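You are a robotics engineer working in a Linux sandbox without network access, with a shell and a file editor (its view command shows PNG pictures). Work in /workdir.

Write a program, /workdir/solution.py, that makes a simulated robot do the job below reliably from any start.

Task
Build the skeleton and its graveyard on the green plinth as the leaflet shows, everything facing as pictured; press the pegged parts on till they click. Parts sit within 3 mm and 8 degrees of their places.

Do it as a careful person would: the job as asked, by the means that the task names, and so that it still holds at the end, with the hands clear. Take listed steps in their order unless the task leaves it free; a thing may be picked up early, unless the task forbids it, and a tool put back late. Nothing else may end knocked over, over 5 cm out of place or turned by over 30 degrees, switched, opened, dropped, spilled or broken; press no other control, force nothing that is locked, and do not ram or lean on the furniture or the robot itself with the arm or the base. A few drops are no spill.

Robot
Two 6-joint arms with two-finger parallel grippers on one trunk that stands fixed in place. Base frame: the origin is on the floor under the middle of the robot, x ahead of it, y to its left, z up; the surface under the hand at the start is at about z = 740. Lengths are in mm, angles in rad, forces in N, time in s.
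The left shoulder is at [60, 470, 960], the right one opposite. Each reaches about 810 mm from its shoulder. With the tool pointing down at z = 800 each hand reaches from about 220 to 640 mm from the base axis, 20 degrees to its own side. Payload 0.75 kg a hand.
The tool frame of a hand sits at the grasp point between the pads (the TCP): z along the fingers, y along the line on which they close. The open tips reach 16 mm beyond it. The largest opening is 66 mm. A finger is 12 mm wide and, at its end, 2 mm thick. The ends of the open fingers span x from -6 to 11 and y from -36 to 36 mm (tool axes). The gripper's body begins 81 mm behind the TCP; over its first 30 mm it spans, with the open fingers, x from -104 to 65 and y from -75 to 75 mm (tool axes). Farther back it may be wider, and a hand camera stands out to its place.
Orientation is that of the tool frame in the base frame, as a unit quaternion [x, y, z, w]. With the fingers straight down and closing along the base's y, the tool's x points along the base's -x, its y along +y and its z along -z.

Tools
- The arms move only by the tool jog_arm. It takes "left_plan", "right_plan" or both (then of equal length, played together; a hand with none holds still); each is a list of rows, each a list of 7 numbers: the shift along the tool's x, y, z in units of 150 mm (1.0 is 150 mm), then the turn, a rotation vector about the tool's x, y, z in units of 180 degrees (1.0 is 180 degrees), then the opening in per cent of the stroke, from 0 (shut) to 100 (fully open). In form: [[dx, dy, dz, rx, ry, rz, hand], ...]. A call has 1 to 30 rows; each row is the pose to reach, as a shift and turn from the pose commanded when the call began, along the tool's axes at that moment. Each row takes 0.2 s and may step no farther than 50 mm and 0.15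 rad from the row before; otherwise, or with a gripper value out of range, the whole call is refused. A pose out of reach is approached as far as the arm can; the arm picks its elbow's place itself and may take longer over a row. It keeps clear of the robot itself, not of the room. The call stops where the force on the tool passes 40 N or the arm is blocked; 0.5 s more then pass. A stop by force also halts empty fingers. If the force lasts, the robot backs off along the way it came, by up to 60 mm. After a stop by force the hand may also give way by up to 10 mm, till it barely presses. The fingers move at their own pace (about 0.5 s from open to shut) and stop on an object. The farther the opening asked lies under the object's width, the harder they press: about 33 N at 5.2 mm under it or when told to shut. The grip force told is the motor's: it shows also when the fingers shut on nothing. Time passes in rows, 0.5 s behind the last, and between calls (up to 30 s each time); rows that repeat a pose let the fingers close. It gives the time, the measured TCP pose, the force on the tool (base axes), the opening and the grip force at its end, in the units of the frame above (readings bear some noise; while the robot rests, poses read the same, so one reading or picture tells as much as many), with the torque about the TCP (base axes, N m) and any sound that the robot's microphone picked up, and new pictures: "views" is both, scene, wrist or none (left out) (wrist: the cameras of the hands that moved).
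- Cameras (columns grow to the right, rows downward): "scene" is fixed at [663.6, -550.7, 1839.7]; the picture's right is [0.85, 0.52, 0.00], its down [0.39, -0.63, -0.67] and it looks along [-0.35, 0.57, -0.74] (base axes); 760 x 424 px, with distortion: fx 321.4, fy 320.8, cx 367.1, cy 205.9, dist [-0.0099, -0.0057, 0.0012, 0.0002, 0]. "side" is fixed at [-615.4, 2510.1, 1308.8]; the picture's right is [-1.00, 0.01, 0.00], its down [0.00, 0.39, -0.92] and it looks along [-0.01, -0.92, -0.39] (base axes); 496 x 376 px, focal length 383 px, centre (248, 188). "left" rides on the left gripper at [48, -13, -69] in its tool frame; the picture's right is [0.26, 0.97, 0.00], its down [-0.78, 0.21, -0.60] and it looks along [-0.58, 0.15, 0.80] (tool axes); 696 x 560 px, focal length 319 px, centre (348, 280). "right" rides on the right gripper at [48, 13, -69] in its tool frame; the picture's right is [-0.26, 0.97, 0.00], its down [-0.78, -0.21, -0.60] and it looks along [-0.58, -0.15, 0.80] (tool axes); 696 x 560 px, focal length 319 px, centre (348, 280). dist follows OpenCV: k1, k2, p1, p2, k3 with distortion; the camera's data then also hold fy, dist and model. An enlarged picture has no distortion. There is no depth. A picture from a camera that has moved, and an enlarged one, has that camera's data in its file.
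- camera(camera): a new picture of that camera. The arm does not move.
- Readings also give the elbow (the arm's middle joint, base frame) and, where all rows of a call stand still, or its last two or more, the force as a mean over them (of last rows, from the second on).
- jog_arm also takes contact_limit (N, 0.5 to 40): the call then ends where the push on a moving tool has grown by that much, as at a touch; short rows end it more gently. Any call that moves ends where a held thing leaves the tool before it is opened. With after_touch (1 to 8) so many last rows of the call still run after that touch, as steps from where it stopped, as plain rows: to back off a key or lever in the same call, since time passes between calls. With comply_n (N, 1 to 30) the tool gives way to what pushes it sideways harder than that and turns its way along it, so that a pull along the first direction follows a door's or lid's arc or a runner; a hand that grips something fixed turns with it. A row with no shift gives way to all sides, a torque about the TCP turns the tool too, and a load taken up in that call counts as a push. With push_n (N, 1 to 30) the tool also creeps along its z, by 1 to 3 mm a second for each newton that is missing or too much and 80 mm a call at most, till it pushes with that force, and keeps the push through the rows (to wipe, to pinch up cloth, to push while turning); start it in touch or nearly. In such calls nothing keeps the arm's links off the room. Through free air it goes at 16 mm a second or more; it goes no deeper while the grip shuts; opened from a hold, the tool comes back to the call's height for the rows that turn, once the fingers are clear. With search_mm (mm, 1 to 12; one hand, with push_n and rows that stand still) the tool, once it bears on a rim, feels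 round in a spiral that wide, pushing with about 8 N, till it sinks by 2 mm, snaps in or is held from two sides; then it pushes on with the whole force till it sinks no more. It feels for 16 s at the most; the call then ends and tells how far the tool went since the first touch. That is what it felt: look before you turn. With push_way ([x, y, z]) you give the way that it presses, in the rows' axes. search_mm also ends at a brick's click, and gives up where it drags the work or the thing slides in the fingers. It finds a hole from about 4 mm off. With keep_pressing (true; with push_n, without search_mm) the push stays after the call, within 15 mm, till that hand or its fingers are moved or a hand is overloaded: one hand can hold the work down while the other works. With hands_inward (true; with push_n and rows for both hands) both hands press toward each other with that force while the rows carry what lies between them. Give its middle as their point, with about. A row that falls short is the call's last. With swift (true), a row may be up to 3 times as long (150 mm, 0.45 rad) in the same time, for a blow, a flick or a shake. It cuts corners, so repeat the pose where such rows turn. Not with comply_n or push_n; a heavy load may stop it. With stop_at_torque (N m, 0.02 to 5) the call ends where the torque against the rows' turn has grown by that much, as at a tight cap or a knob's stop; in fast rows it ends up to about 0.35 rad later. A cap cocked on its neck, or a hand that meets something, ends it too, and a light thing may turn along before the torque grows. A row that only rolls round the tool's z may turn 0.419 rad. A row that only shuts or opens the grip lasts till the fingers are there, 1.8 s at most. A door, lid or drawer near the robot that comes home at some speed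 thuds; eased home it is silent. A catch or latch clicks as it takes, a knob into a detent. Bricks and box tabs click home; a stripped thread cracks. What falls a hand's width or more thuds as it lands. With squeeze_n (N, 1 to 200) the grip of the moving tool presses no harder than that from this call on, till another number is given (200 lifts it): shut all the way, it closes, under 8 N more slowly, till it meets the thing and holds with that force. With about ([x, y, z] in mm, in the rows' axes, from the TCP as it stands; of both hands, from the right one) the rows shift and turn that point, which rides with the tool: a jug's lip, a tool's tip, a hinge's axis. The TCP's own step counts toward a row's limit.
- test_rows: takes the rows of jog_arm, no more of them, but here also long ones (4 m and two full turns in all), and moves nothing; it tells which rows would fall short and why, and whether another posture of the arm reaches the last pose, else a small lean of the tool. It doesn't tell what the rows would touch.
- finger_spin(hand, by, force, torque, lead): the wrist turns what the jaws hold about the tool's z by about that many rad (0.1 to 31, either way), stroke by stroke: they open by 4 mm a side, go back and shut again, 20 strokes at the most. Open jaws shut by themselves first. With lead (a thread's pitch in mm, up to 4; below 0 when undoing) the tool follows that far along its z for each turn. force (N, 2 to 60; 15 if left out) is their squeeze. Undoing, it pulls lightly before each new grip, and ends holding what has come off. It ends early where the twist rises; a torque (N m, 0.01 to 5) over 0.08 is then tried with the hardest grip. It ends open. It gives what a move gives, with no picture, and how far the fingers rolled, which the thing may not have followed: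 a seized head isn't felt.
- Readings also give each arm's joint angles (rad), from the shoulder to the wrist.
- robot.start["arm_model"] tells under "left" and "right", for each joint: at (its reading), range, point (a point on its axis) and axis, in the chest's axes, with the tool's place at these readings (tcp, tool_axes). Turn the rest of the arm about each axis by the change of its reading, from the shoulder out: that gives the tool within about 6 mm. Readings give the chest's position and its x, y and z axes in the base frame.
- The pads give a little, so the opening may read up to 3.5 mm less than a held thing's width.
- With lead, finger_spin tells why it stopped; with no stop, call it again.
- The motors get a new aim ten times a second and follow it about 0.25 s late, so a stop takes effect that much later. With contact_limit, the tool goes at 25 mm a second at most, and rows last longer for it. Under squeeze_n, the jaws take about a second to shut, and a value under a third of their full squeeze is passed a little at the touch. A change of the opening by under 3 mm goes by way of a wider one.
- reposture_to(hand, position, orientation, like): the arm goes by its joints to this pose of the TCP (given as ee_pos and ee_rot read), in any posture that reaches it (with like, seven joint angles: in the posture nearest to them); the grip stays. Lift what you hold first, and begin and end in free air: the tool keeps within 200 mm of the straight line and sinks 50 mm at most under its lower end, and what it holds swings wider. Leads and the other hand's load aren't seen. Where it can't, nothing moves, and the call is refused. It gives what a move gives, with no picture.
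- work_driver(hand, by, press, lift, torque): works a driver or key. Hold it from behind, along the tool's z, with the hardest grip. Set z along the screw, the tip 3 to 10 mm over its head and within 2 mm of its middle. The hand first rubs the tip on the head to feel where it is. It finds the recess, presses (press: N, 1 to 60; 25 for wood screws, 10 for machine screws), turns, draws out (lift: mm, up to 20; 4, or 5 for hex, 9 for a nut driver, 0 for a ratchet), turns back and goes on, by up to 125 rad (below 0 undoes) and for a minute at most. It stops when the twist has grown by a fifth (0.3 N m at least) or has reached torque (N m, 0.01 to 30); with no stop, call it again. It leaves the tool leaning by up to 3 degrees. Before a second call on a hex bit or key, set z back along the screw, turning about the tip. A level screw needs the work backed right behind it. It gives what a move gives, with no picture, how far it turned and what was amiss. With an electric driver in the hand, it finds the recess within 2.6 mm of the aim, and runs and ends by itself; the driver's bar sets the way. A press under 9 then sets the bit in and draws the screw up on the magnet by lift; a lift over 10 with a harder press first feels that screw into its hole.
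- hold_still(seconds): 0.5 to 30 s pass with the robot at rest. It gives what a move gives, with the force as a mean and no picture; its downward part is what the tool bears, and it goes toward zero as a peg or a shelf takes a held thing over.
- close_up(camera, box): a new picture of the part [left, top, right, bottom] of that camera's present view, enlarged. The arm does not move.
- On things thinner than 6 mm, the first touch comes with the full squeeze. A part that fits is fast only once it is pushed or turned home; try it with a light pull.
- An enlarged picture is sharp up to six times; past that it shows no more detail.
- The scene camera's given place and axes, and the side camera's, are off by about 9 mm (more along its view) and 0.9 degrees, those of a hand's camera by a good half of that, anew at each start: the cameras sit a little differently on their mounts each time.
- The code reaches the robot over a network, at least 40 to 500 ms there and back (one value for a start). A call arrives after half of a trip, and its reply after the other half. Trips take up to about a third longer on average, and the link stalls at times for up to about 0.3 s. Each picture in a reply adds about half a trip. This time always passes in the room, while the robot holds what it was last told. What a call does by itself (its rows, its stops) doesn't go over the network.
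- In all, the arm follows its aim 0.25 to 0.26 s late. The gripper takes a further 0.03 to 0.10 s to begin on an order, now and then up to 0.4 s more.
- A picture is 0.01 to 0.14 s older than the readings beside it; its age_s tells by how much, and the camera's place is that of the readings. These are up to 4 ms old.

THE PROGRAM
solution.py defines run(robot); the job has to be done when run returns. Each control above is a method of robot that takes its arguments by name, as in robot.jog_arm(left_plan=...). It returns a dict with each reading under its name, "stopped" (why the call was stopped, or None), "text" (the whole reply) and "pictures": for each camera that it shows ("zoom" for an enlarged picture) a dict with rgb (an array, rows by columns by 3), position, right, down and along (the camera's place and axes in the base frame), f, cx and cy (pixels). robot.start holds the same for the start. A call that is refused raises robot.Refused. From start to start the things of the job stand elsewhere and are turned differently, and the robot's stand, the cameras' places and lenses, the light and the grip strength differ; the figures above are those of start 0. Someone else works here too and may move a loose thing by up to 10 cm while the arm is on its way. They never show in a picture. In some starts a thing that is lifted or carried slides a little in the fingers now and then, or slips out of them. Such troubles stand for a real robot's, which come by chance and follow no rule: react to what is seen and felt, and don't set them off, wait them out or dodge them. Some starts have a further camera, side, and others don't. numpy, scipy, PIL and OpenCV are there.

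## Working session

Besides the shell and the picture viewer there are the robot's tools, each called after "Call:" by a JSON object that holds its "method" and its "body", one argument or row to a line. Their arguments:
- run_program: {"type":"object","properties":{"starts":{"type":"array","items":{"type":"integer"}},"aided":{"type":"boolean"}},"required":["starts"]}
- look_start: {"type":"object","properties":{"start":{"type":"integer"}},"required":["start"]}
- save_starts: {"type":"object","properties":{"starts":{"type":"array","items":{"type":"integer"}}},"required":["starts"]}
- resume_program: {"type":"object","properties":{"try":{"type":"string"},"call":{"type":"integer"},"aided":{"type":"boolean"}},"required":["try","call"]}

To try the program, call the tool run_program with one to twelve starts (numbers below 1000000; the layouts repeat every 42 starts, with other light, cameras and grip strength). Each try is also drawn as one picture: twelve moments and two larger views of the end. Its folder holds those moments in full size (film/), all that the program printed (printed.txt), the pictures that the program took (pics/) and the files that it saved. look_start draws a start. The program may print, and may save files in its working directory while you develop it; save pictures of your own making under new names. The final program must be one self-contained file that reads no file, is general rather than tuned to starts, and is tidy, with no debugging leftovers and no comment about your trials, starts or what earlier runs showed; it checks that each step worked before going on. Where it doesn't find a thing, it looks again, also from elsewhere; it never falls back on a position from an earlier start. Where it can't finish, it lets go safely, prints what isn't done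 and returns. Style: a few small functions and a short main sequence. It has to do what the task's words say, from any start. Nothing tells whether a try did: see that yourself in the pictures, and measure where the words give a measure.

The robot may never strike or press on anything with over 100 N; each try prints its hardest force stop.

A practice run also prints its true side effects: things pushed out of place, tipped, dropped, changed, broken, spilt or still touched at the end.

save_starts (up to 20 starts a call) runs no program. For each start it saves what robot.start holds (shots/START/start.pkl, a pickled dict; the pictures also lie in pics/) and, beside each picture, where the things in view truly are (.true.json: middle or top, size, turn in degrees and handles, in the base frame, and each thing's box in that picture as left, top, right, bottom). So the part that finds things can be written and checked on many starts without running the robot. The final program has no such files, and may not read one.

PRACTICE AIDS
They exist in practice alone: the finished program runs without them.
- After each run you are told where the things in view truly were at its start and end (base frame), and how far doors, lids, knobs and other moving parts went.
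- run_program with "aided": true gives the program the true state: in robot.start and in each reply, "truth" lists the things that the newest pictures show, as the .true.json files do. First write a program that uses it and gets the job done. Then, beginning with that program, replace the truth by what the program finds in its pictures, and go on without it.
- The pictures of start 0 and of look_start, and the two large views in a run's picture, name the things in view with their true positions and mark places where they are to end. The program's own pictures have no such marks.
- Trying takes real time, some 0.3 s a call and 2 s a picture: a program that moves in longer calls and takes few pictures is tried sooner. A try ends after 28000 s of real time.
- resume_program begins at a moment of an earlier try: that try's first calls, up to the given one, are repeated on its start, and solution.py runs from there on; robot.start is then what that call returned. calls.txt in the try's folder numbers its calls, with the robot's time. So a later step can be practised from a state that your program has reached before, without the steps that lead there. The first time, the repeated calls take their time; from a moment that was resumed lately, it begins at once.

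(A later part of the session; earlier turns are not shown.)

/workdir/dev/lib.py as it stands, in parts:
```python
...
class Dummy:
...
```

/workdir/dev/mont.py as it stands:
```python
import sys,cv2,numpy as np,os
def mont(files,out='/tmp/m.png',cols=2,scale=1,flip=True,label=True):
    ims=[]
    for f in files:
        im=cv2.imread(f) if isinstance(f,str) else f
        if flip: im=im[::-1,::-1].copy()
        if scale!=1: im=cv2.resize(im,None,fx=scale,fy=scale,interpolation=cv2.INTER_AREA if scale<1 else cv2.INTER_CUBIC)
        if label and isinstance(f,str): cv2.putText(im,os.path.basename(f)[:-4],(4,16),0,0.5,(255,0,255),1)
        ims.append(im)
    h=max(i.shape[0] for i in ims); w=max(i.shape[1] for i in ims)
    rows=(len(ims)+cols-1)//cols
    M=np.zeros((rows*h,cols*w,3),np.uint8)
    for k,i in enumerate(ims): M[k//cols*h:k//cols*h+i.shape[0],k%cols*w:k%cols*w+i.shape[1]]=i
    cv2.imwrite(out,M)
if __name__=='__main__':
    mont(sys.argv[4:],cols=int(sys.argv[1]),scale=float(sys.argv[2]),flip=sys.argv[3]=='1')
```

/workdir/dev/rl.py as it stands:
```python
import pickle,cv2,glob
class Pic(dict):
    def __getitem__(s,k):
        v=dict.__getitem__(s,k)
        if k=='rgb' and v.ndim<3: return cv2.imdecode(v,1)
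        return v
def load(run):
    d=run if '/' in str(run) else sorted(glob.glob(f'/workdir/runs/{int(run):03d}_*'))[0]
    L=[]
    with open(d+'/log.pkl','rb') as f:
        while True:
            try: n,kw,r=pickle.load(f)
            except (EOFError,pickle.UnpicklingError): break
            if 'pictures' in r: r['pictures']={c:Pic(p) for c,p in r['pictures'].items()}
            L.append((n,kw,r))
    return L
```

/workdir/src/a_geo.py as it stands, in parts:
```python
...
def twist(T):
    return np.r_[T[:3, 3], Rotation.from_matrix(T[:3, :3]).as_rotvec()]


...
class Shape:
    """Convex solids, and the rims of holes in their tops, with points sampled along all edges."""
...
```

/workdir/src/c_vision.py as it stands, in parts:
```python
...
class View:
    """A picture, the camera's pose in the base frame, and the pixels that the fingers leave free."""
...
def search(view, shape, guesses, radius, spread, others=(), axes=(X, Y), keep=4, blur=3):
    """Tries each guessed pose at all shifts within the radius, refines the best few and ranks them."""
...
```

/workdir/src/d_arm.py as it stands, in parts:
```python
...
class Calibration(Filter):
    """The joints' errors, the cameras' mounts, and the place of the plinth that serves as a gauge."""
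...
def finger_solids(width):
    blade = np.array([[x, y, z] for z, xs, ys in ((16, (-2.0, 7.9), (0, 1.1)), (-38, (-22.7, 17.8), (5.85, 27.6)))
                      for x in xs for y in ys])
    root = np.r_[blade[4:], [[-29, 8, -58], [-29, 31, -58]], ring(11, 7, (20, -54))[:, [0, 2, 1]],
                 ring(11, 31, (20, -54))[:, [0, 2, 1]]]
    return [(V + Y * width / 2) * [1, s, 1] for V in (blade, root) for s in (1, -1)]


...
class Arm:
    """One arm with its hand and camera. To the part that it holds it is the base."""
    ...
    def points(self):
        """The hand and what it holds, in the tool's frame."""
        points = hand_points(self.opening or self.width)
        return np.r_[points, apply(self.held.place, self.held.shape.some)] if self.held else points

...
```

```bash
cd /workdir; grep -v "gauge" runs/037_start15/out.txt | head -40 | cut -c1-200; echo ...; grep -v "^    \|gauge\|^  measure\|^  sighted\|^mount\|^  watch\|^  lock\|^  sight \|refused" runs/037_start15/out.txt | tail -22 | cut -c1-190
```

```text
mount left 0.93 [ 2.7 -1.3 -1.3  0.  -0.  -0. ]
mount right 0.94 [ 5.2  1.8 -1.2  0.  -0.  -0. ]
found tray 0.72 21.85 [ 441.7 -298.2  739.6   -0.1   -0.4    0.3]
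found rack 0.87 11.83 [496.  113.  743.4   0.   -0.2   0.2]
  sight [263.9 108.3] pel 0.35/14 bac 0.36/13 rib 0.78/315 sku 0.28/-8 hat 0.22/-30
found ribcage [272.4 100.7 740.    0.    0.  -67.4]
  sight [441.9 301.8] rav 0.29/-1 pel 0.18/-32 sku 0.28/-4 hat 0.21/-27
  sight [479.5 304.1] rav 0.25/-7 pel 0.19/-30 bac 0.23/-13 sku 0.19/-30 hat 0.15/-43
  sight [394.5 301.6] rav 0.30/-0 sku 0.25/-13 hat 0.20/-30
  sight [346.2 299.5] rav 0.32/2 bac 0.26/-7 sku 0.27/-7
  sight [339.8 207.7] bac 0.25/-8 sku 0.62/41
found skull [364.1 191.6 740.    0.    0.  155.4]
  sight [361.6 159.4] pel 0.24/-3 bac 0.83/4
found backbone [364.9 166.3 740.    0.    0.   -0.4]
  sight [264.7 -40.7] pum 0.81/107 hat 0.19/-36
found pumpkin [257.6 -47.8 740.    0.    0.  103.9]
  sight [ 255.8 -125.9] pel 0.77/148 hat 0.20/-34
found pelvis [ 260.1 -119.7  740.     0.     0.    65. ]
  sight [194.1 199.7] rav 0.20/-14 hat 0.15/-52
  sight [452.7 271.9] rav 0.35/4 hat 0.16/-24
  sight [629.5  36.7] rav 0.43/18 hat 0.38/24
  sight [420.8 331.5] rav 0.26/-6
  sight [465.8 330. ] rav 0.29/-1
  sight [539.  -62.7] rav 0.69/55
found raven [ 537.5  -69.4  740.    -0.    -0.  -116.2]
  sight [609.  198.9]
  sight [585.8 111.3]
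  sight [345.3 272.9] hat 0.27/-5
  sight [384.5 274.1]
  sight [544.1 198.7]
  sight [423.9 274.9]
  sight [630.1 324.4] hat 0.28/-6
  sight [417.3 298.8]
  sight [603.6 283.5]
  sight [ 423.7 -469.6] hat 0.27/-10
  sight [ 468.5 -471.3] hat 0.30/-1
  sight [ 373.8 -505.6] hat 0.26/-12
  sight [ 338.6 -461.8]
  sight [ 429.4 -505.8] hat 0.27/-9
  sight [ 385.3 -469. ] hat 0.25/-14
...
TROUBLE Trouble('no hand can get at the backbone')
TROUBLE Trouble('no hand can get at the backbone')
TROUBLE Trouble('no hand can get at the backbone')
TROUBLE Trouble('no hand can get at the backbone')
TROUBLE Trouble('no hand can get at the backbone')
TROUBLE Trouble('no hand can get at the backbone')
TROUBLE Trouble('no hand can get at the backbone')
TROUBLE Trouble('no hand can get at the backbone')
TROUBLE Trouble('no hand can get at the backbone')
TROUBLE Trouble('no hand can get at the backbone')
TROUBLE Trouble('no hand can get at the backbone')
TROUBLE Trouble('no hand can get at the backbone')
TROUBLE Trouble('no hand can get at the backbone')
Traceback (most recent call last):
  File "solution.py", line 2013, in run
  File "solution.py", line 1862, in insist
  File "solution.py", line 1856, in insist
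  File "solution.py", line 1904, in add_part
  File "solution.py", line 1895, in fetch
  File "solution.py", line 1539, in make_room
<run_path>.Trouble: no hand can get at the backbone
```

```bash
cd /workdir; for s in 9 22; do echo == $s; grep -v "^    \|gauge\|^  measure\|^mount\|^  watch\|^  lock\|^  sight \|refused\|^  File" runs/037_start$s/out.txt | sed -n '/DROP/,$p' | cut -c1-190 | head -90; done
```

```text
== 9
DROP at [373.3 -45.5 877.5]
TROUBLE Trouble('the fence slipped out')
found again fence None [275.8 -96.  764. ] [ 1.  0. -0.]
  handover fence right 7.34 0.31 w 6 angle 140.0 at [ 440.  160. 1030.]
  locate fence 0.77 15.24 [  -0.9    4.     2.4 -179.8   -7.3    0.3]
TROUBLE Trouble('the fence stands otherwise than was thought')
  handover fence right 3.13 2.4 w 6 angle 125.0 at [ 440.    0. 1030.]
  locate fence 0.75 16.22 [   2.6   -0.7   49.2 -179.8    5.9    1.2]
TROUBLE Trouble('the fence stands otherwise than was thought')
  handover fence right 3.13 2.4 w 6 angle 125.0 at [ 440.    0. 1030.]
  locate fence 0.81 10.15 [-1.3 -0.3 20.3  0.1 -1.8  3.1]
TROUBLE Trouble('the fence stands otherwise than was thought')
  handover fence right 3.13 2.4 w 6 angle 125.0 at [ 440.    0. 1030.]
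  locate fence 0.78 12.62 [-1.5  0.2  3.8 -0.1  1.9  3.2]
  sighted fence 0.76 [ 0.6 -0.  -0.5  0.   0.3  3.2]
  sighted fence 0.16 [ 1.4  0.5  1.7 -0.1 -0.1  0.2]
TROUBLE Lost(fence)
found again fence None [279.2 -96.  764. ] [ 1. -0.  0.]
  handover fence right 3.76 1.26 w 6 angle 115.0 at [440.   0. 950.]
  locate fence 0.78 16.23 [   0.6   -4.7   44.1 -179.6    7.1    3.9]
TROUBLE Trouble('the fence stands otherwise than was thought')
  handover fence right 3.13 2.4 w 6 angle 125.0 at [ 440.    0. 1030.]
  locate fence 0.82 9.71 [ -0.1  -0.1  50.1 179.9   4.6   0.3]
TROUBLE Trouble('the fence stands otherwise than was thought')
  handover fence right 3.13 2.4 w 6 angle 125.0 at [ 440.    0. 1030.]
  locate fence 0.54 15.64 [ 0.2 -1.7 24.7 -2.8  0.1 -4.9]
TROUBLE Trouble('the fence stands otherwise than was thought')
  handover fence right 3.13 2.4 w 6 angle 125.0 at [ 440.    0. 1030.]
  locate fence 0.58 16.19 [   1.    -0.2   51.5 -179.1    4.3   -1.7]
TROUBLE Trouble('the fence stands otherwise than was thought')
  handover fence right 3.12 2.4 w 6 angle 125.0 at [ 440.    0. 1030.]
  locate fence 0.82 9.91 [  -0.    -1.2   49.1 -178.    -4.    -1. ]
TROUBLE Trouble('the fence stands otherwise than was thought')
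  handover fence right 3.13 2.4 w 6 angle 125.0 at [ 440.    0. 1030.]
  locate fence 0.71 7.77 [ -1.8  -0.7   4.3 179.7  -4.6   6.1]
TROUBLE Trouble('the fence stands otherwise than was thought')
  handover fence right 3.12 2.4 w 6 angle 125.0 at [ 440.    0. 1030.]
  locate fence 0.81 12.68 [ 1.6 -0.3 -0.2  0.   3.3  3.1]
  sighted fence 0.75 [0.7 0.  0.2 0.1 0.3 3.1]
  sighted fence 0.17 [0.7 0.6 0.3 0.1 0.2 0.2]
TROUBLE Lost(fence)
found again fence None [279.9 -95.7 764. ] [ 1. -0. -0.]
  handover fence right 3.76 1.26 w 6 angle 115.0 at [440.   0. 950.]
  locate fence 0.6 9.94 [-0.1 -4.6 22.1  0.2 -0.4 -5.6]
TROUBLE Trouble('the fence stands otherwise than was thought')
  handover fence right 3.13 2.4 w 6 angle 125.0 at [ 440.    0. 1030.]
  locate fence 0.7 7.79 [ -0.3  -0.5   2.2 179.8  -4.9   4.9]
TROUBLE Trouble('the fence stands otherwise than was thought')
  handover fence right 3.13 2.4 w 6 angle 125.0 at [ 440.    0. 1030.]
  locate fence 0.81 12.71 [ 2.1  0.2 -0.2 -0.   3.4  2.7]
  sighted fence 0.75 [-1.2 -0.   0.2  0.1 -0.1  2.6]
  sighted fence 0.17 [-1.9 -0.3  0.5  0.2 -0.1  0.1]
TROUBLE Lost(fence)
found again fence None [273.8 -95.9 764. ] [ 1. -0. -0.]
  handover fence right 3.76 1.26 w 6 angle 115.0 at [440.   0. 950.]
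  locate fence 0.63 9.76 [  -0.2   -4.3   51.5 -179.6    8.4    0.7]
TROUBLE Trouble('the fence stands otherwise than was thought')
Traceback (most recent call last):
<run_path>.Trouble: the fence stands otherwise than was thought

===== CROSS call 702 real 1922
  plan cross right cost 0.0 lean 0.0 0.0 w 8 from [ 480.4 -343.1] goal [352. -66. 753.   0.   0. -90.]
  locate tray 0.7 14.8 [ 0.7 -0.7 -0.6 -0.2 -0.3 -0.1]
  sighted cross 0.53 [ 0.4 -0.1 -1.7  0.5 -0.2 -0.2]
  sighted cross 0.55 [ 0.2  0.2 -1.7  0.1 -0.1  0.2]
  width 7.1 8 [-0.6  0.   0.6]
DROP at [ 481.9 -344.7  885.9]
TROUBLE Trouble('the cross slipped out')
found again cross None [375.7 -64.1 770.7] [-1.  -0.  -0.1]
  handover cross right 2.37 2.2 w 8 angle 125.0 at [ 440.    0. 1030.]
  locate cross 0.52 7.18 [  2.7   5.8 -23.5   0.6   0.5  -4.5]
TROUBLE Trouble('the cross stands otherwise than was thought')
  plan cross right cost 5.81 lean 0.89 0.89 w 8 from [370.  -13.6] goal [452.4 -52.7 754.9  65.  -64.9  72.1]
  locate cross 0.54 8.73 [  -6.6    1.    62.7 -178.9    4.4  -19.4]
TROUBLE Trouble('the cross stands otherwise than was thought')
  handover cross right 3.63 1.88 w 8 angle 140.0 at [440. 160. 950.]
  locate cross 0.41 8.04 [ -3.6   0.8  29.9 177.9   4.   21.8]
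TROUBLE Lost(cross)
found again cross None [248.6  40.6 789. ] [ 0. -0. -1.]
  plan cross right cost 0.0 lean 0.0 0.0 w 8 from [248.6  40.6] goal [352. -66. 753.   0.   0. -90.]
  locate cross 0.52 7.21 [-17.5   0.   -0.1   1.7   0.1   0.1]
  sighted cross 0.53 [ 3.2  0.6  0.2  1.8 -0.1  0. ]
  sighted cross 0.37 [ 2.3 -1.2  0.6  1.9  0.1 -0. ]
  width 0.0 8 [1.7 0.  0.3]
TROUBLE Lost(cross)
found again cross None [464.8 301.7 769.2] [-0.7  0.   0.7]
  handover cross left 2.01 0.31 w 8 angle 140.0 at [ 440.    0. 1030.]
  locate cross 0.57 10.33 [  14.3    2.3   16.2 -121.4   -1.   123.3]
TROUBLE Trouble('the cross stands otherwise than was thought')
  handover cross left 2.32 0.0 w 8 angle 140.0 at [ 440. -160.  950.]
== 22
DROP at [466.3 125.8 871.5]
TROUBLE Trouble('the leg slipped out')
found again leg None [464.2 312.4 766.6] [-0.1  0.1  1. ]
  handover leg left 3.94 1.71 w 7.3 angle 143.0 at [ 440.  160. 1030.]
  locate leg 0.36 5.63 [  9.1  40.8  -1.9   9.9  -6.  -88. ]
TROUBLE Lost(leg)
found again leg None [464.5 311.5 754.9] [-0.6 -0.  -0.8]
  handover leg left 20.8 4.23 w 8 angle 99.0 at [440.   0. 890.]
  locate leg 0.59 3.3 [  32.6   -1.4  -22.6  -99.8   -4.1 -144. ]
TROUBLE Trouble('the leg stands otherwise than was thought')
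  handover leg left 4.74 6.14 w 8 angle 99.0 at [440.   0. 890.]
  locate leg 0.43 3.24 [  27.    -6.5  -18.4 -104.7   -0.3 -144.2]
TROUBLE Lost(leg)
found again leg None [464.6 311.6 754.9] [-0.6 -0.  -0.8]
  handover leg left 20.8 4.23 w 8 angle 99.0 at [440.   0. 890.]
  locate leg 0.53 3.22 [  35.    -0.5  -22.4 -103.3    3.7 -146.5]
TROUBLE Trouble('the leg stands otherwise than was thought')
  handover leg left 4.74 6.14 w 8 angle 99.0 at [440.   0. 890.]
  locate leg 0.53 3.31 [  30.9   -3.2  -20.2 -105.8   -2.1 -143.5]
TROUBLE Trouble('the leg stands otherwise than was thought')
  handover leg left 20.8 4.23 w 8 angle 99.0 at [440.   0. 890.]
  locate leg 0.52 3.46 [ 27.4  -5.4 -18.9 103.6  -2.5 144.1]
TROUBLE Trouble('the leg stands otherwise than was thought')
  handover leg left 4.74 6.14 w 8 angle 99.0 at [440.   0. 890.]
  locate leg 0.51 3.26 [  29.2   -3.8  -19.4 -106.    -0.2 -143.6]
TROUBLE Trouble('the leg stands otherwise than was thought')
  handover leg left 20.8 4.23 w 8 angle 99.0 at [440.   0. 890.]
  locate leg 0.58 3.22 [  32.1   -3.6  -19.1 -102.9   -0.7 -144. ]
TROUBLE Trouble('the leg stands otherwise than was thought')
  handover leg left 4.74 6.14 w 8 angle 99.0 at [440.   0. 890.]
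  locate leg 0.44 3.06 [  38.8   -4.6  -27.9 -104.4   -5.4 -137.8]
TROUBLE Lost(leg)
found again leg None [464.3 311.4 754.9] [-0.6 -0.  -0.8]
  handover leg left 20.8 4.23 w 8 angle 99.0 at [440.   0. 890.]
  locate leg 0.58 3.19 [  35.5   -1.7  -22.6  -99.8   -4.9 -143.3]
TROUBLE Trouble('the leg stands otherwise than was thought')
  handover leg left 6.37 4.23 w 8 angle 99.0 at [440.   0. 890.]
  locate leg 0.49 3.39 [ -7.2 -11.5   4.7  -0.7  -1.3   7.5]
  sighted leg 0.27 [ 0.4  0.3  0.2 -1.1 -0.2  0.2]
TROUBLE Lost(leg)
found again leg None [464.4 311.6 754.9] [-0.6 -0.  -0.8]
  handover leg left 20.8 4.23 w 8 angle 99.0 at [440.   0. 890.]
  locate leg 0.53 3.12 [  34.7   -0.7  -22.2 -104.4    4.  -146.2]
TROUBLE Trouble('the leg stands otherwise than was thought')
  handover leg left 4.74 6.14 w 8 angle 99.0 at [440.   0. 890.]
  locate leg 0.52 3.4 [-22.   -4.9  15.2   0.8   1.3   1.9]
TROUBLE Trouble('the leg stands otherwise than was thought')
  handover leg left 4.7 8.98 w 7.3 angle 103.0 at [440.   0. 890.]
  locate leg 0.45 3.9 [-14.1   0.2  10.9  -1.5  -0.4  -3.6]
TROUBLE Trouble('the leg stands otherwise than was thought')
  handover leg left 9.3 5.64 w 7.3 angle 103.0 at [440.   0. 890.]
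  locate leg 0.5 2.8 [-19.4   0.3  15.1   0.2  -0.1   2.2]
TROUBLE Trouble('the leg stands otherwise than was thought')
Traceback (most recent call last):
<run_path>.Trouble: the leg stands otherwise than was thought

===== CANDLE call 613 real 3862
  plan candle right cost 0.0 lean 0.0 0.0 w 12 from [ 383.1 -299.9] goal [304. -66. 753.   0.   0. -90.]
  locate tray 0.69 13.26 [ 1.8 -1.3 -0.  -0.   0.2  0.1]
  sighted candle 0.49 [ 0.2 -0.3  0.2 -0.3  0.   0.5]
  sighted candle 0.56 [-0.3  0.2  1.2 -0.1 -0.1 -1.2]
  width 10.7 12 [0.4 0.  0.2]
DROP at [ 383.3 -301.7  875.7]
TROUBLE Trouble('the candle slipped out')
found again candle None [ 382.5 -267.2  757.9] [-0.8  0.6 -0. ]
  handover candle right 8.65 1.63 w 12 angle 119.06 at [ 350.  160. 1030.]
  locate candle 0.75 4.65 [-3.4 -0.6 -1.3  0.4 -0.9  2.1]
  sighted candle 0.65 [-2.3  1.1 -0.5 -0.1 -0.1 -0.1]
  sighted candle 0.72 [-1.8 -0.2 -1.  -0.7  0.9 -0.3]
  width 11.0 12 [ 0.6 -0.  -1. ]
  handover candle right 0 1.63 w 12 angle 118.89 at [ 350.  160. 1030.]
  locate held candle 0.63 1.99 [-1.2 -4.2  5.4  0.2 -0.  -0.3]
  sighted candle 0.61 [-0.2  0.1  0.6 -0.  -0.   0.4]
  sighted candle 0.53 [ 0.3 -0.3 -1.   0.2  0.2  0. ]
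  width 10.7 12 [0.6 0.  0.1]
  check right 0.71 0.63 101.1 0.22 [ 0.3 -0.2 -0.  -0.3  0.5 -0. ]
```

```bash
cd /workdir; grep -l "left the tool" runs/03[0-5]*/out.txt; for r in 035_start20 035_start21 035_start0; do echo == $r; grep -B6 -A3 "left the tool" runs/$r/out.txt | cut -c1-330 | head -14; done; cat dev/t37.py | head -30; ls runs | tr '\n' ' '
```

```text
runs/033_start0/out.txt
runs/035_start20/out.txt
runs/035_start21/out.txt
== 035_start20
  set down [ 1.5 -1.   0.2 -0.2 -0.5  0.1]
  plan skull left cost 0.0 tilt 0 w 39 from [407.8 156.3] goal [332.2  -5.4  -1.6]
  locate skull 0.81 3.96 [-1.5  0.1  1.6 -0.7 -0.2  0.4]
  sighted skull 0.74 [-0.1  0.4  1.6 -0.6 -0.1 -0.1]
  sighted skull 0.72 [-0.  -0.   0.9 -0.2  0.   0.1]
  width 38.6 39 [-0.  -0.  -0.1]
STOP stopped in row 10 (left hand): the held thing left the tool; the commanded pose is now the measured one [-0.8 -0.8  1.4  0.   1.   0.8] [ 0.5 -0.1  0.5] left joints allow a turn about the tool's z of: [2.094, -3.84] | head pan, tilt: [0.021, 0.829] | stopped in row 10 (left hand): the held thing left the tool; the commanded
TROUBLE Trouble('stopped in row 10 (left hand): the held thing left the tool; the commanded pose is now the measured one')
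  sight [392.8 260.5] sku 0.26/-13
  sight [461.2 382.2] sku 0.22/-25
  sight [429.7 368.8] sku 0.21/-24
== 035_start21
found pumpkin [ 286.6 -269.9  740.3    0.3    0.   -68. ]
  plan skull left cost 1.51 tilt 0 w 39 from [325.9  27.3] goal [413.3 150.3   0. ]
  locate skull 0.65 5.45 [-0.2 -1.1  2.  -0.2  0.   0.5]
  sighted skull 0.62 [ 0.3 -0.5  2.  -0.3 -0.1  0. ]
  sighted skull 0.59 [-0.1 -0.3  1.4  0.2  0.  -0.2]
  width 38.9 39 [-0.5  0.  -0.4]
STOP stopped in row 9 (left hand): the held thing left the tool; the commanded pose is now the measured one [-1.  -0.8  1.   0.   1.4  2.2] [ 1.3 -2.5  1.2] left joints allow a turn about the tool's z of: [0.873, -5.236] | stopped in row 9 (left hand): the held thing left the tool; the commanded pose is now the measured one
TROUBLE Trouble('stopped in row 9 (left hand): the held thing left the tool; the commanded pose is now the measured one')
  sight [338.4 -19.2] sku 0.30/-0
  sight [206.3 130.7] sku 0.25/-11
  sight [210.4 207.4]
== 035_start0
from lib import *
# the carry in which a part was dropped
for run in ('033_start0','035_start20','035_start21'):
    L=[x for x in load('/workdir/runs/'+run) if x[0]!='note']
    i=[k for k,(n,kw,r) in enumerate(L) if 'left the tool' in (r.get('stopped') or '')][0]
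    side='left' if 'left_plan' in L[i][1] else 'right'
    print(run,i)
    for n,kw,r in L[i-3:i+2]:
        if n=='jog_arm': print('  ',r['clock'],[(k[0],len(v)) for k,v in kw.items()],r[side+'_ee_pos'],r[side+'_width'],r[side+'_grip_force'],[l for l in r['text'].split('\n') if 'heard' in l])
    T=[t for n,kw,r in L[i:] if r.get('truth') for t in (r['truth']['things'] if isinstance(r['truth'],dict) else r['truth']) if ('skull' if '35' in run else 'cross') in t['name']]
    print('  ',{k:v for k,v in T[0].items() if k not in('box','handles','boxes')} if T else None)
004_start0 005_start0 006_start0 007_start0 008_start0 008_start42 009_start0 010_start0 011_start0 011_start30 011_start5 012_start0 013_start0 014_start0 015_start0 016_start0 017_start0 018_start0 019_start0 019_start42 020_start0 021_start0 022_start0 022_start42 023_start0 024_start0 025_start0 026_start42 027_start0 028_start0 029_start0 030_start12 030_start24 030_start26 030_start35 030_start5 030_start7 031_start0 031_start1 031_start2 031_start3 031_start4 031_start6 032_start0 032_start1 032_start3 033_start0 033_start1 033_start2 033_start3 033_start4 034_start10 034_start11 034_start12 034_start13 034_start14 034_start5 034_start6 034_start7 034_start8 034_start9 035_start14 035_start15 035_start16 035_start17 035_start18 035_start19 035_start20 035_start21 035_start22 035_start24 035_start26 035_start9 036_start31 037_start14 037_start15 037_start17 037_start19 037_start22 037_start23 037_start25 037_start27 037_start28 037_start29 037_start31 037_start9 grep: runs/035_start0/out.txt: No such file or directory
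```

```bash
cd /workdir; for s in 29 28 23 25 27; do echo == $s; grep -v "^    \|gauge\|^  measure\|^mount\|^  watch\|^  lock\|^  sight \|refused\|^  File" runs/037_start$s/out.txt | sed -n '/DROP/,$p' | uniq -c | cut -c5-170 | head -32; done
```

```text
== 29
  1 DROP at [462.9  58.6 829.6]
  1 TROUBLE Trouble('the arm slipped out')
  1 found again arm None [405.4  15.8 744. ] [-0.  1. -0.]
  1   handover arm left 11.73 3.22 w 7 angle 104.41 at [350. 160. 950.]
  1   locate arm 0.67 6.9 [-0.3  0.4  0.7 -0.1  0.3 -2.1]
  1   sighted arm 0.6 [-0.  -0.2 -0.1 -0.4  0.  -1.5]
  1   sighted arm 0.63 [ 0.2 -0.8  0.2  0.1 -0.1  0.5]
  1   width 5.9 7 [ 0.9  0.  -1.9]
  1   set down [ 0.2 -0.1 -0.4 -0.  -0.1 -0.2]
 15 TROUBLE Trouble('no hand can get at the arm')
  1 Traceback (most recent call last):
  1 <run_path>.Trouble: no hand can get at the arm
  1 
== 28
  1 DROP at [421.1 -75.8 876.4]
  1 TROUBLE Trouble('the fence slipped out')
  1 found again fence None [318.2 -41.5 777.2] [ 1.  -0.2 -0. ]
  1   plan skull right cost 0.85 lean 0.0 0.0 w 39 from [ 360.  -135.3] goal [ 413.4 -252.2  740.    -0.    -0.   -90. ]
  1   locate skull 0.65 5.5 [-4.8 -2.5  1.2 -0.5 -0.  -1.4]
  1   sighted skull 0.62 [-0.1 -0.5  1.1 -0.5  0.  -0.1]
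  1   sighted skull 0.6 [-0.1 -0.1  0.1  0.1 -0.  -0. ]
  1   width 38.6 39 [ 0.   0.  -0.9]
  1   set down [-0.5  1.1  0.3  0.1  0.2  0.1]
  1   plan pelvis right cost 1.1 lean 0.0 0.0 w 18 from [436.8 -60.2] goal [ 520.8 -156.2  740.     0.     0.    90. ]
  1   locate pelvis 0.76 8.06 [-0.3 -5.2 -0.9  0.4  0.4 -1.7]
  1   sighted pelvis 0.73 [ 0.3 -0.1 -1.1  0.4  0.5 -0. ]
  1   sighted pelvis 0.66 [ 0.3 -0.  -1.4  0.1  0.2 -0. ]
  1   width 17.8 18 [-0.7 -0.  -0.8]
  1   set down [ 0.4 -0.3  0.1 -0.1 -0.2  0. ]
  1   plan ribcage right cost 2.59 lean 0.0 0.0 w 33 from [ 284.6 -164.4] goal [ 560.6 -248.4  740.     0.     0.    90. ]
  1   locate ribcage 0.78 10.84 [ 1.3 -0.3 -1.3  0.1  0.2 -0.2]
  1   sighted ribcage 0.78 [ 0.2 -0.2 -1.3  0.   0.3  0. ]
  1   sighted ribcage 0.74 [ 0.3  0.2 -1.3  0.  -0.1  0. ]
  1   width 31.0 33 [0.1 0.  0.3]
  1   set down [ 0.9 -1.2  0.2 -0.3 -0.2  0.1]
 12 TROUBLE Trouble('no hand can get at the fence')
  1 Traceback (most recent call last):
  1 <run_path>.Trouble: no hand can get at the fence
  1 
  1 ===== CANDLE call 327 real 1240
  1   plan candle right cost 0.21 lean 0.0 0.0 w 12 from [ 447.8 -392.9] goal [304. -66. 753.   0.   0. -90.]
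  1   locate tray 0.71 12.94 [ 0.1  0.6  0.1 -0.2 -0.   0. ]
  1   sighted candle 0.47 [-0.5  0.   1.5 -0.3  0.1 -1. ]
  1   sighted candle 0.62 [-1.2  0.5  2.4  0.3  0.2  1.8]
  1   width 10.9 12 [0.5 0.  0.4]
  1 DROP at [ 386.8 -163.   878.4]
== 23
  1 DROP at [454.4 -66.6 913.1]
  1 TROUBLE Trouble('the skull slipped out')
  1 found again skull None [449.1 -95.5 759.1] [-1.  -0.  -0.1]
  1   plan skull right cost 6.46 lean 2.68 2.68 w 49 from [435.3 -66.1] goal [421.2 -62.2 756.6 110.3 -17.8 118.3]
  1   locate skull 0.52 6.11 [-1.8  0.   2.3 -0.3  2.6  0.4]
  1   sighted skull 0.47 [-0.8 -0.1 -0.1 -0.1  1.4  0. ]
  1   sighted skull 0.45 [-1.6  0.   0.1  0.1  1.2  0.6]
  1   width 49.1 49 [ 0.   0.  -2.1]
  1   set down [ 0.3  0.  -0.4  0.1 -0.   0.1]
  1   plan skull right cost 6.55 lean 2.68 2.68 w 49 from [421.2 -62.2] goal [482.2 -84.3 756.6 -13.7 -84.9 -19. ]
  1   locate skull 0.52 5.95 [-1.7 -0.7 -3.2  0.1  3.6  6.7]
  1   sighted skull 0.38 [-0.4 -0.5 -0.5 -0.2 -0.1  0.7]
  1   sighted skull 0.34 [-1.8  0.3 -0.5  0.   1.4  0.3]
  1   width 48.9 49 [ 0.7  0.  -1.3]
  1   set down [-0.1  0.8 -0.1  0.  -0.2 -0.2]
 13 TROUBLE Trouble('no hand can get at the skull')
  1 Traceback (most recent call last):
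  1 <run_path>.Trouble: no hand can get at the skull
  1 
== 25
  1 DROP at [ 487.4 -434.4  879.9]
  1 TROUBLE Trouble('the cross slipped out')
  1 found again cross None [340.5 202.8 757.7] [-1.  -0.  -0.1]
  1   handover cross left 3.94 1.57 w 8 angle 140.0 at [ 440. -160.  950.]
  1   locate cross 0.61 8.47 [  -7.9   -5.4   75.1 -171.7    0.8  -17.8]
  1 TROUBLE Trouble('the cross stands otherwise than was thought')
  1   handover cross left 5.9 2.85 w 8 angle 135.0 at [ 440.    0. 1030.]
  1   locate cross 0.3 8.39 [-0.2 11.4 -3.1 -5.2  2.2 -6.1]
  1 TROUBLE Lost(cross)
  1 found again cross None [247.1 -46.1 789. ] [ 0. -0. -1.]
  1   plan cross right cost 0.0 lean 0.0 0.0 w 8 from [247.1 -46.1] goal [352. -66. 753.   0.   0. -90.]
  1   locate cross 0.66 7.29 [23.5 -2.9  0.2 -2.8  0.1 -0.1]
  1 TROUBLE Trouble('the cross stands otherwise than was thought')
  1   plan cross right cost 0.0 lean 0.0 0.0 w 8 from [248.7 -22.5] goal [352. -66. 753.   0.   0. -90.]
  1   locate cross 0.65 7.32 [23.3 -1.2  0.3 -2.   0.1  0. ]
  1 TROUBLE Trouble('the cross stands otherwise than was thought')
  1   plan cross right cost 0.0 lean 0.0 0.0 w 8 from [249.   1.] goal [352. -66. 753.   0.   0. -90.]
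  1   locate cross 0.65 7.39 [25.6 -1.   0.1 -2.1  0.1  0. ]
  1 TROUBLE Trouble('the cross stands otherwise than was thought')
  1   plan cross right cost 0.0 lean 0.0 0.0 w 8 from [248.9  26.6] goal [352. -66. 753.   0.   0. -90.]
  1   locate cross 0.64 7.11 [20.1 -0.9  0.4 -2.2  0.2 -0. ]
  1 TROUBLE Trouble('the cross stands otherwise than was thought')
  1   plan cross right cost 0.0 lean 0.0 0.0 w 8 from [248.8  46.9] goal [352. -66. 753.   0.   0. -90.]
  1   locate cross 0.64 6.32 [ 0.3 -1.   0.3 -2.1  0.2  0. ]
  1   sighted cross 0.67 [-2.1 -0.9  0.2 -2.1  0.1  0. ]
  1   sighted cross 0.45 [-4.7  1.   0.7 -1.   0.  -0. ]
  1   width 0.0 8 [-1.   0.  -0.2]
  1 TROUBLE Lost(cross)
  1 found again cross None [239.1 -51.  776. ] [-0. -0. -1.]
  1   plan cross right cost 0.0 lean 0.0 0.0 w 8 from [239.1 -51. ] goal [352. -66. 753.   0.   0. -90.]
  1   locate cross 0.65 5.21 [-6.   2.4 -0.3 -1.5  0.1 -0.1]
  1   sighted cross 0.65 [ 0.6 -0.8 -0.6 -1.5 -0.   0. ]
== 27
  1 DROP at [401.2  67.7 875.7]
  1 TROUBLE Trouble('the leg slipped out')
  1 found again leg None [449.3  78.4 766.6] [-0.1  0.1  1. ]
  1   handover leg left 7.04 5.91 w 7.3 angle 143.0 at [ 440.  160. 1030.]
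  1   locate leg 0.55 5.33 [-0.1  1.5 -2.7 -1.7  3.6 -0. ]
  1   sighted leg 0.46 [-0.8  1.1 -2.6 -2.3  0.7 -0.5]
  1   sighted leg 0.46 [ 1.2  0.7 -2.2 -0.1 -0.4  0.3]
  1   width 6.7 7.3 [ 0.4  0.  -1.6]
  1   set down [ 0.6 -2.6 -3.6  0.3 -0.3  0.3]
  1   plan leg left cost 9.84 lean 0.65 0.65 w 7.3 from [416.6 144.8] goal [ 366.6  140.4  750.9 -178.7   -8.4  -10.3]
  1   locate leg 0.68 3.25 [ 0.9 -1.2 -2.3 -0.4 -1.1 -1.1]
  1   sighted leg 0.34 [ 0.4  0.9 -0.8 -0.2  0.1 -0.1]
  1   sighted leg 0.34 [ 0.4 -0.9 -0.9 -1.4 -1.4  0.4]
  1   width 6.7 7.3 [ 0.6  0.  -1.2]
  1   set down [ 1.   1.1 -0.  -0.2  0.3  0.1]
  1   plan leg left cost 9.84 lean 0.65 0.65 w 7.3 from [366.6 140.4] goal [ 375.5  123.3  750.9 -159.7  -75.1   -8.9]
  1   locate leg 0.62 4.01 [ 2.3 -0.7 -2.2 -0.  -1.3 -0. ]
  1   sighted leg 0.41 [ 0.8  0.2 -2.2 -1.5 -0.6  0. ]
  1   sighted leg 0.47 [ 2.1 -0.1 -1.2 -1.1 -0.3 -0.1]
  1   width 6.7 7.3 [ 0.7 -0.  -2.6]
  1   set down [ 0.2  1.1  1.  -0.1  0.  -0.1]
  1   plan backbone left cost 6.55 lean 30.0 30.0 w 20 from [336.4 174.9] goal [454.4 -82.5 740.    0.    0.  -45. ]
  1   locate backbone 0.63 6.64 [ 0.9 -1.1  0.4  0.4  0.1 -2.6]
  1   sighted backbone 0.56 [-0.3  0.1  0.1  0.4  0.5 -0.2]
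  1   sighted backbone 0.53 [-0.2 -0.6  0.1 -0.   0.2 -0.5]
  1   width 17.9 20 [ 0.3 -0.   0.4]
  1   set down [-0.2  0.6 -1.7  0.3  0.1 -0.1]
  1   plan leg left cost 7.38 lean 0.65 0.65 w 7.3 from [375.5 123.3] goal [ 351.5  147.3  750.9 -159.7  -75.1   -8.9]
  1   locate leg 0.7 3.42 [ 0.9 -0.6 -3.1 -0.1 -1.1  0.1]
  1   sighted leg 0.51 [ 0.9  0.3 -1.8 -2.  -0.8 -0.3]
  1   sighted leg 0.45 [ 1.5 -0.2 -1.3 -0.7  0.1  0.3]
  1   width 6.7 7.3 [-0.3  0.  -2.4]
```

```bash
cd /workdir/dev; cat lib.py logw.py common.py; cat fits.py
```

```text
import sys,pickle,json,glob,os
sys.path.insert(0,'/workdir/dev')
from rl import load
from mont import mont
for _f in sorted(glob.glob('/workdir/src/[a-x]_*.py')): exec(compile(open(_f).read(),_f,'exec'))
np.set_printoptions(precision=2,suppress=True,linewidth=220)
def log(*a): print(*[round(float(x), 2) if isinstance(x, (float, np.floating)) else x for x in a])
def draw(im,view,shape,T,col=(255,0,255),k=1,org=(0,0),others=()):
    i=outline(view,shape,T,others)[0]; d=shape.tangents[i]*shape.lengths[i,None]*.3
    for a,b in zip(view.pixel(apply(T,shape.points[i]-d))-org,view.pixel(apply(T,shape.points[i]+d))-org):
        if np.abs(np.r_[a,b]).max()<5000: cv2.line(im,tuple(np.int32(((a+.5)*k-.5)*16)),tuple(np.int32(((b+.5)*k-.5)*16)),col,1,cv2.LINE_AA,4)
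    return im
def crop(view,shape,T,size=340,pad=1.25,lines=True,others=(),col=(255,0,255)):
    p=view.pixel(apply(T,shape.corners)); c=(p.min(0)+p.max(0))/2; h=max(np.ptp(p,axis=0).max()*pad/2,10); org=c-h; k=size/2/h
    im=cv2.warpAffine(view.rgb[...,::-1],np.array([[k,0,(.5-org[0])*k-.5],[0,k,(.5-org[1])*k-.5]]),(size,size),flags=cv2.INTER_CUBIC)
    return draw(im,view,shape,T,col,k,org,others) if lines else im
class Dummy:
    def __init__(s,start): s.start=start
def replay(run):
    """Arms with the final calibration of a logged run, and its pictures as (note, side, view)."""
    Lg=load(run); cal=Calibration(); arms={s:Arm(Dummy(Lg[0][2]),s,type("T",(),dict(calibration=cal))) for s in('left','right')}
    for n,kw,r in Lg:
        if n=='note' and kw['what']=='cal': cal.x,cal.P=kw['x'],kw['P']
    out=[]; note=None
    for n,kw,r in Lg:
        if n=='note': note=kw
        elif 'left_ee_pos' in r:
            for a in arms.values(): a.read(r)
        if n in('camera','close_up') and kw['camera'] in arms:
            a=arms[kw['camera']]; v=a.view(r['pictures'].get('zoom') or r['pictures'][kw['camera']]); v.note=note; v.side=a.side; v.tool=a.tool; v.width=a.width; out.append(v); note=None
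    return Lg,cal,arms,out
def ortho(views,z=TABLE,k=1.2,xr=(140,680),yr=(-640,640)):
    xs=np.arange(xr[1],xr[0],-1/k); ys=np.arange(yr[1],yr[0],-1/k)
    P=np.stack(np.broadcast_arrays(xs[:,None],ys[None],z),-1); best=np.zeros(P.shape[:2]); im=np.zeros(P.shape,np.uint8)
    for v in views:
        px=v.pixel(P); d=v.camera[:3,3]-P; q=(d[...,2]/norm(d,axis=2))*v.at(v.free,px)
        c=cv2.remap(v.rgb[...,::-1],px.astype('f'),None,cv2.INTER_LINEAR); m=q>best; im[m]=c[m]; best[m]=q[m]
    return im
def canon(v,T,centre,half,size=400,grid_=True):
    """Re-projects the picture to look straight at the part, part's z upward (or its y, from above)."""
    c=apply(T,centre); eye=v.camera[:3,3]; z=unit(c-eye); up=T[:3,2] if abs(z@T[:3,2])<.97 else T[:3,1]
    x=unit(np.cross(z,up)); y=np.cross(z,x); C=pose(eye); C[:3,:3]=np.c_[x,y,z]; f=size/2/half*norm(c-eye)
    K=lambda f,c:np.array([[f,0,c[0]],[0,f,c[1]],[0,0,1]])
    H=K(f,(size/2-.5,)*2)@C[:3,:3].T@v.camera[:3,:3]@inv(K(v.f,v.centre))
    w=View(dict(rgb=cv2.warpPerspective(v.rgb,H,(size,size),flags=cv2.INTER_CUBIC),f=f,cx=size/2,cy=size/2),C)
    w.free=cv2.warpPerspective(v.free,H,(size,size),flags=cv2.INTER_NEAREST)
    d=-z@T[:3,:3]; w.label='az%.0f el%.0f'%(np.degrees(np.arctan2(d[1],d[0])),np.degrees(np.arcsin(d[2])))
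    return w
def bgr(v,gamma=1,label=None):
    im=((v.rgb[...,::-1]/255.)**gamma*255).astype('u1').copy()
    cv2.putText(im,label or getattr(v,'label',''),(4,14),0,.45,(255,0,255),1); return im

D=np.array([1,1,1,57.3,57.3,57.3])
def state_table(run,label=None,k=-1):
    """The table as it was at a checkpoint, with a robot that allows everything."""
    L=load('/workdir/runs/'+run.replace('_','_start'))
    st=[kw for n,kw,r in L if n=='note' and kw['what']=='state' and label in(None,kw['label'])][k]['state']
    class R(Dummy):
        def camera(s,camera): return {'pictures':{camera:s.start['pictures'][camera]}}
        def note(s,*a,**k): pass
        def test_rows(s,**k): return {'text':''}
    g=dict(globals()); exec(open('/workdir/dev/common.py').read(),g)
    t=g['restore'](R(L[0][2]),st)[0]
    for a in t.arms: a.q=a.aim(a.home); a.command=a.q+SAG
    return t
import pickle as _pk, cv2 as _cv2, time as _time
class Logged:
    """Development wrapper: records every call and reply."""
    def __init__(s,robot):
        s._r=robot; s.start=robot.start; s.Refused=robot.Refused; s._f=open('log.pkl','wb'); s.n=0; s._put('start',{},robot.start)
    def _put(s,name,kw,r):
        q=dict(r); q['pictures']={c:{**p,'rgb':_cv2.imencode('.jpg',p['rgb'],[_cv2.IMWRITE_JPEG_QUALITY,97,_cv2.IMWRITE_JPEG_SAMPLING_FACTOR,_cv2.IMWRITE_JPEG_SAMPLING_FACTOR_444])[1]} for c,p in r.get('pictures',{}).items()}
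        _pk.dump((name,kw,q),s._f); s._f.flush()
    def note(s,what,**kw):
        _pk.dump(('note',dict(what=what,**kw),{}),s._f); s._f.flush()
    def __getattr__(s,name):
        def call(**kw):
            r=getattr(s._r,name)(**kw); s.n+=1; s._put(name,kw,r); return r
        return call

def things(reply):
    t = reply['truth']
    return t['things'] if isinstance(t, dict) else t

def true_pose(t):
    return flat(*t['centre'][:2], t['foot_top_z'][0], rad(t['yaw']))

NAMES = {'gravestone': 'gravestone', 'grave cross': 'cross', 'picket fence': 'fence', 'toy candle': 'candle', 'top hat': 'hat', 'leg bone': 'leg', 'graveyard plinth': 'plinth',
         'arm bone': 'arm', 'backbone': 'backbone', 'pelvis': 'pelvis', 'ribcage': 'ribcage', 'grinning skull': 'skull', 'raven': 'raven', 'grinning pumpkin': 'pumpkin'}

def checkpoint(table, label, todo):
    robot = table.arms[0].robot
    arms = [(a.command, a.bias, a.band, a.unsure, a.opening, a.nominal) for a in table.arms]
    th = [(t.name, t.place, table.things.index(t.base) if t.base else None) for t in table.things]
    cal = table.arms[0].calibration
    robot.note('state', label=label, n=robot.n, state=(cal.x, cal.P, arms, th, table.mat, len(todo)))
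    log('=====', label.upper(), 'call', robot.n, 'real', round(_time.time() - robot.t0))

def restore(robot, state):
    x, P, arms, th, mat, left = state
    robot.start['pictures'] = {s: robot.camera(camera=s)['pictures'][s] for s in ('left', 'right')}
    table = Table(robot); table.lay_out(mat)
    cal = table.arms[0].calibration; cal.x, cal.P = x, P
    for a, s in zip(table.arms, arms): a.command, a.bias, a.band, a.unsure, a.opening, a.nominal = s
    table.things = [Part(n, T) for n, T, _ in th]
    for t, (_, _, b) in zip(table.things, th):
        if b is not None: t.base = table.things[b]
    robot.note('cal', x=cal.x, P=cal.P)
    return table, STEPS[len(STEPS) - left:]
from lib import *
def measures(run):
    """All hand pictures of a run, with the notes made after each and the label of the step."""
    Lg=load(run); cal=Calibration()
    base=Lg[0][2]
    if 'left' not in base['pictures']: base['pictures']={s:[r['pictures'][s] for n,kw,r in Lg if n=='camera' and kw['camera']==s][0] for s in('left','right')}
    arms={s:Arm(Dummy(base),s,type("T",(),dict(calibration=cal))) for s in('left','right')}
    out=[]; step='survey'
    class Lazy:
        def __getattr__(s,k):
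            if '_v' not in s.__dict__:
                a=s.arm; a.width=s.width; s.__dict__['_v']=a.view(s.pic)
            return getattr(s.__dict__['_v'],k)
    for n,kw,r in Lg:
        if n=='note':
            if kw['what']=='cal': cal.x,cal.P=kw['x'],kw['P']
            if kw['what']=='state':
                step=kw['label']
                for a,s in zip(arms.values(),kw['state'][2]): a.nominal=s[-1]
            if out and kw['what']!='state': out[-1-kw.get('back',0)].notes.append(kw)
        elif 'left_ee_pos' in r:
            for a in arms.values(): a.read(r)
        if n in('camera','close_up') and kw['camera'] in arms:
            a=arms[kw['camera']]; v=Lazy(); v.arm=a; v.pic=r['pictures'].get('zoom') or r['pictures'][kw['camera']]; v.notes=[]; v.side=a.side; v.q0=a.q; v.width=a.width; v.step=step; v.truth=r.get('truth'); out.append(v)
    return out
def shown(v,lines=True,k=.5,gamma=.8,label=' '):
    im=cv2.resize(bgr(v,gamma,' '),None,fx=k,fy=k,interpolation=cv2.INTER_AREA)
    F=[n for n in v.notes if n['what'] in('fit','placed')]
    if lines:
        for n,c in zip(F,((0,255,255),(255,0,255))): draw(im,v,SHAPES[n['name']],n['T'],c,k,others=[Thing(SHAPES[m['name']],m['T']) for m in F if m is not n])
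    im=im[::-1,::-1].copy(); cv2.putText(im,label,(4,14),0,.45,(0,255,0),1)
    return im
if __name__=='__main__':
    # fits.py 033_start2 gravestone [indices]
    ims=[]
    for a in sys.argv[1:]:
        run,step,*idx=a.split(':')
        V=[v for v in measures('/workdir/runs/'+run.replace('_','_start')) if v.step==step]
        if not idx: print(a,[f"{i}{v.side[0]}"+''.join(n['name'][:2] for n in v.notes if 'name' in n) for i,v in enumerate(V)][:60]); continue
        ims+=[shown(V[int(i.strip('r'))],'r' not in i,label=f'{run} {step} {i}') for i in idx[0].split(',')]
    if ims: mont(ims,cols=4,flip=False)
```

```bash
cd /workdir/dev; cat > t48.py <<'E'
from lib import *
import lib
lib.log=lambda *a:None
# mount from the brightest of the start picture and the tour's pictures
def mount(arm,picture):
    blades = Shape(finger_solids(66.)[:2], step=1)
    blades.sharp[:] = False
    blades.sides[blades.points[:, 2] < -24] = 0
    view = View(picture, arm.nominal)
    return search(view, blades, [np.eye(4)], 10, (4, 4, 4, 0.008, 0.008, 0.008), axes=(X, Y, Z), keep=8, blur=7)[0]
ims=[]
for run in sys.argv[1:]:
    L=load('/workdir/runs/'+run.replace('_','_start')); cal=Calibration()
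    for s in('left','right'):
        a=Arm(Dummy(L[0][2]),s,type("T",(),dict(calibration=cal)))
        P=[r['pictures'][s] for n,kw,r in L[:60] if n=='camera' and kw['camera']==s][:4]
        p0=L[0][2]['pictures'][s]
        f0=mount(a,p0); out=[f'{run} {s[0]} {f0.score:.2f} {twist(f0.T)[:3]}']
        for nm,rgb in (('max',np.max([p['rgb'] for p in P],0)),('mean',np.mean([p['rgb'] for p in P],0).astype('u1'))):
            f=mount(a,dict(p0,rgb=rgb)); out.append(f'{nm} {f.score:.2f} {twist(f.T)[:3]}')
            if len(ims)<2 and s=='right': ims.append(cv2.resize(rgb[...,::-1],None,fx=.7,fy=.7))
        print(*out,flush=True)
    del L
mont(ims,cols=2,flip=False)
E
rm -f /tmp/m.png; python t48.py 037_31 037_17 037_19 037_15 037_22 037_14 037_29 037_28 035_16 035_18 035_20 035_26
```

```text
037_31 l 0.90 [ 3.89  4.89 -0.25] max 0.97 [ 3.94  4.88 -0.41] mean 0.96 [ 3.91  4.87 -0.33]
037_31 r 0.68 [9.14 8.56 6.33] max 0.72 [10.38  7.39  1.84] mean 0.72 [10.26  7.49  2.28]
037_17 l 0.96 [0.34 2.58 1.17] max 0.98 [0.35 2.56 1.12] mean 0.97 [0.33 2.57 1.16]
037_17 r 0.96 [ 4.46 -2.66 -1.3 ] max 0.98 [ 4.44 -2.64 -1.36] mean 0.98 [ 4.43 -2.66 -1.28]
037_19 l 0.97 [ 2.9  -1.06 -3.38] max 0.98 [ 2.92 -1.05 -3.46] mean 0.98 [ 2.91 -1.06 -3.43]
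037_19 r 0.89 [-3.65 -1.51  6.54] max 0.94 [-3.64 -1.51  6.39] mean 0.94 [-3.64 -1.52  6.43]
037_15 l 0.93 [ 2.68 -1.34 -1.32] max 0.97 [ 2.69 -1.35 -1.4 ] mean 0.97 [ 2.68 -1.35 -1.37]
037_15 r 0.94 [ 5.18  1.76 -1.19] max 0.97 [ 5.16  1.76 -1.24] mean 0.97 [ 5.16  1.76 -1.19]
037_22 l 0.94 [ 0.96 -3.47 -2.48] max 0.98 [ 0.98 -3.47 -2.61] mean 0.98 [ 0.96 -3.47 -2.55]
037_22 r 0.94 [-2.55  0.86  6.6 ] max 0.97 [-2.52  0.87  6.48] mean 0.97 [-2.53  0.86  6.52]
037_14 l 0.92 [11.55 -5.32 -7.97] max 0.97 [11.57 -5.36 -8.06] mean 0.97 [11.55 -5.36 -8.03]
037_14 r 0.97 [ 0.7  -0.93  2.79] max 0.98 [ 0.7  -0.91  2.73] mean 0.98 [ 0.7  -0.92  2.74]
037_29 l 0.94 [-2.25  6.02  4.01] max 0.96 [-2.23  6.02  3.88] mean 0.96 [-2.24  6.01  3.95]
037_29 r 0.94 [-3.38  0.82  2.55] max 0.98 [-3.37  0.84  2.57] mean 0.96 [-3.4   0.83  2.63]
037_28 l 0.90 [  3.72   5.48 -13.34] max 0.96 [  3.71   5.47 -13.37] mean 0.95 [  3.69   5.47 -13.33]
037_28 r 0.96 [ 2.   -1.96  3.96] max 0.97 [ 1.98 -1.96  3.96] mean 0.97 [ 1.96 -1.96  4.03]
035_16 l 0.91 [-1.89 -2.24  2.73] max 0.98 [-1.86 -2.26  2.57] mean 0.98 [-1.88 -2.25  2.62]
035_16 r 0.91 [-3.69 -5.28 11.01] max 0.94 [-3.69 -5.26 10.96] mean 0.94 [-3.69 -5.27 11.01]
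035_18 l 0.93 [-4.93 -5.97 -0.02] max 0.97 [-4.89 -5.97 -0.19] mean 0.97 [-4.9  -5.97 -0.14]
035_18 r 0.94 [-3.35 -1.93  3.61] max 0.97 [-3.33 -1.91  3.51] mean 0.97 [-3.35 -1.91  3.58]
035_20 l 0.94 [ 5.7   0.25 -1.06] max 0.98 [ 5.71  0.23 -1.12] mean 0.98 [ 5.7   0.23 -1.06]
035_20 r 0.96 [-1.19 -0.67  3.41] max 0.99 [-1.21 -0.64  3.43] mean 0.98 [-1.23 -0.64  3.5 ]
035_26 l 0.94 [-1.65 -0.16  0.29] max 0.97 [-1.64 -0.15  0.25] mean 0.98 [-1.64 -0.15  0.27]
035_26 r 0.91 [-0.27 -3.85  6.73] max 0.97 [-0.28 -3.82  6.69] mean 0.97 [-0.3  -3.83  6.77]
```

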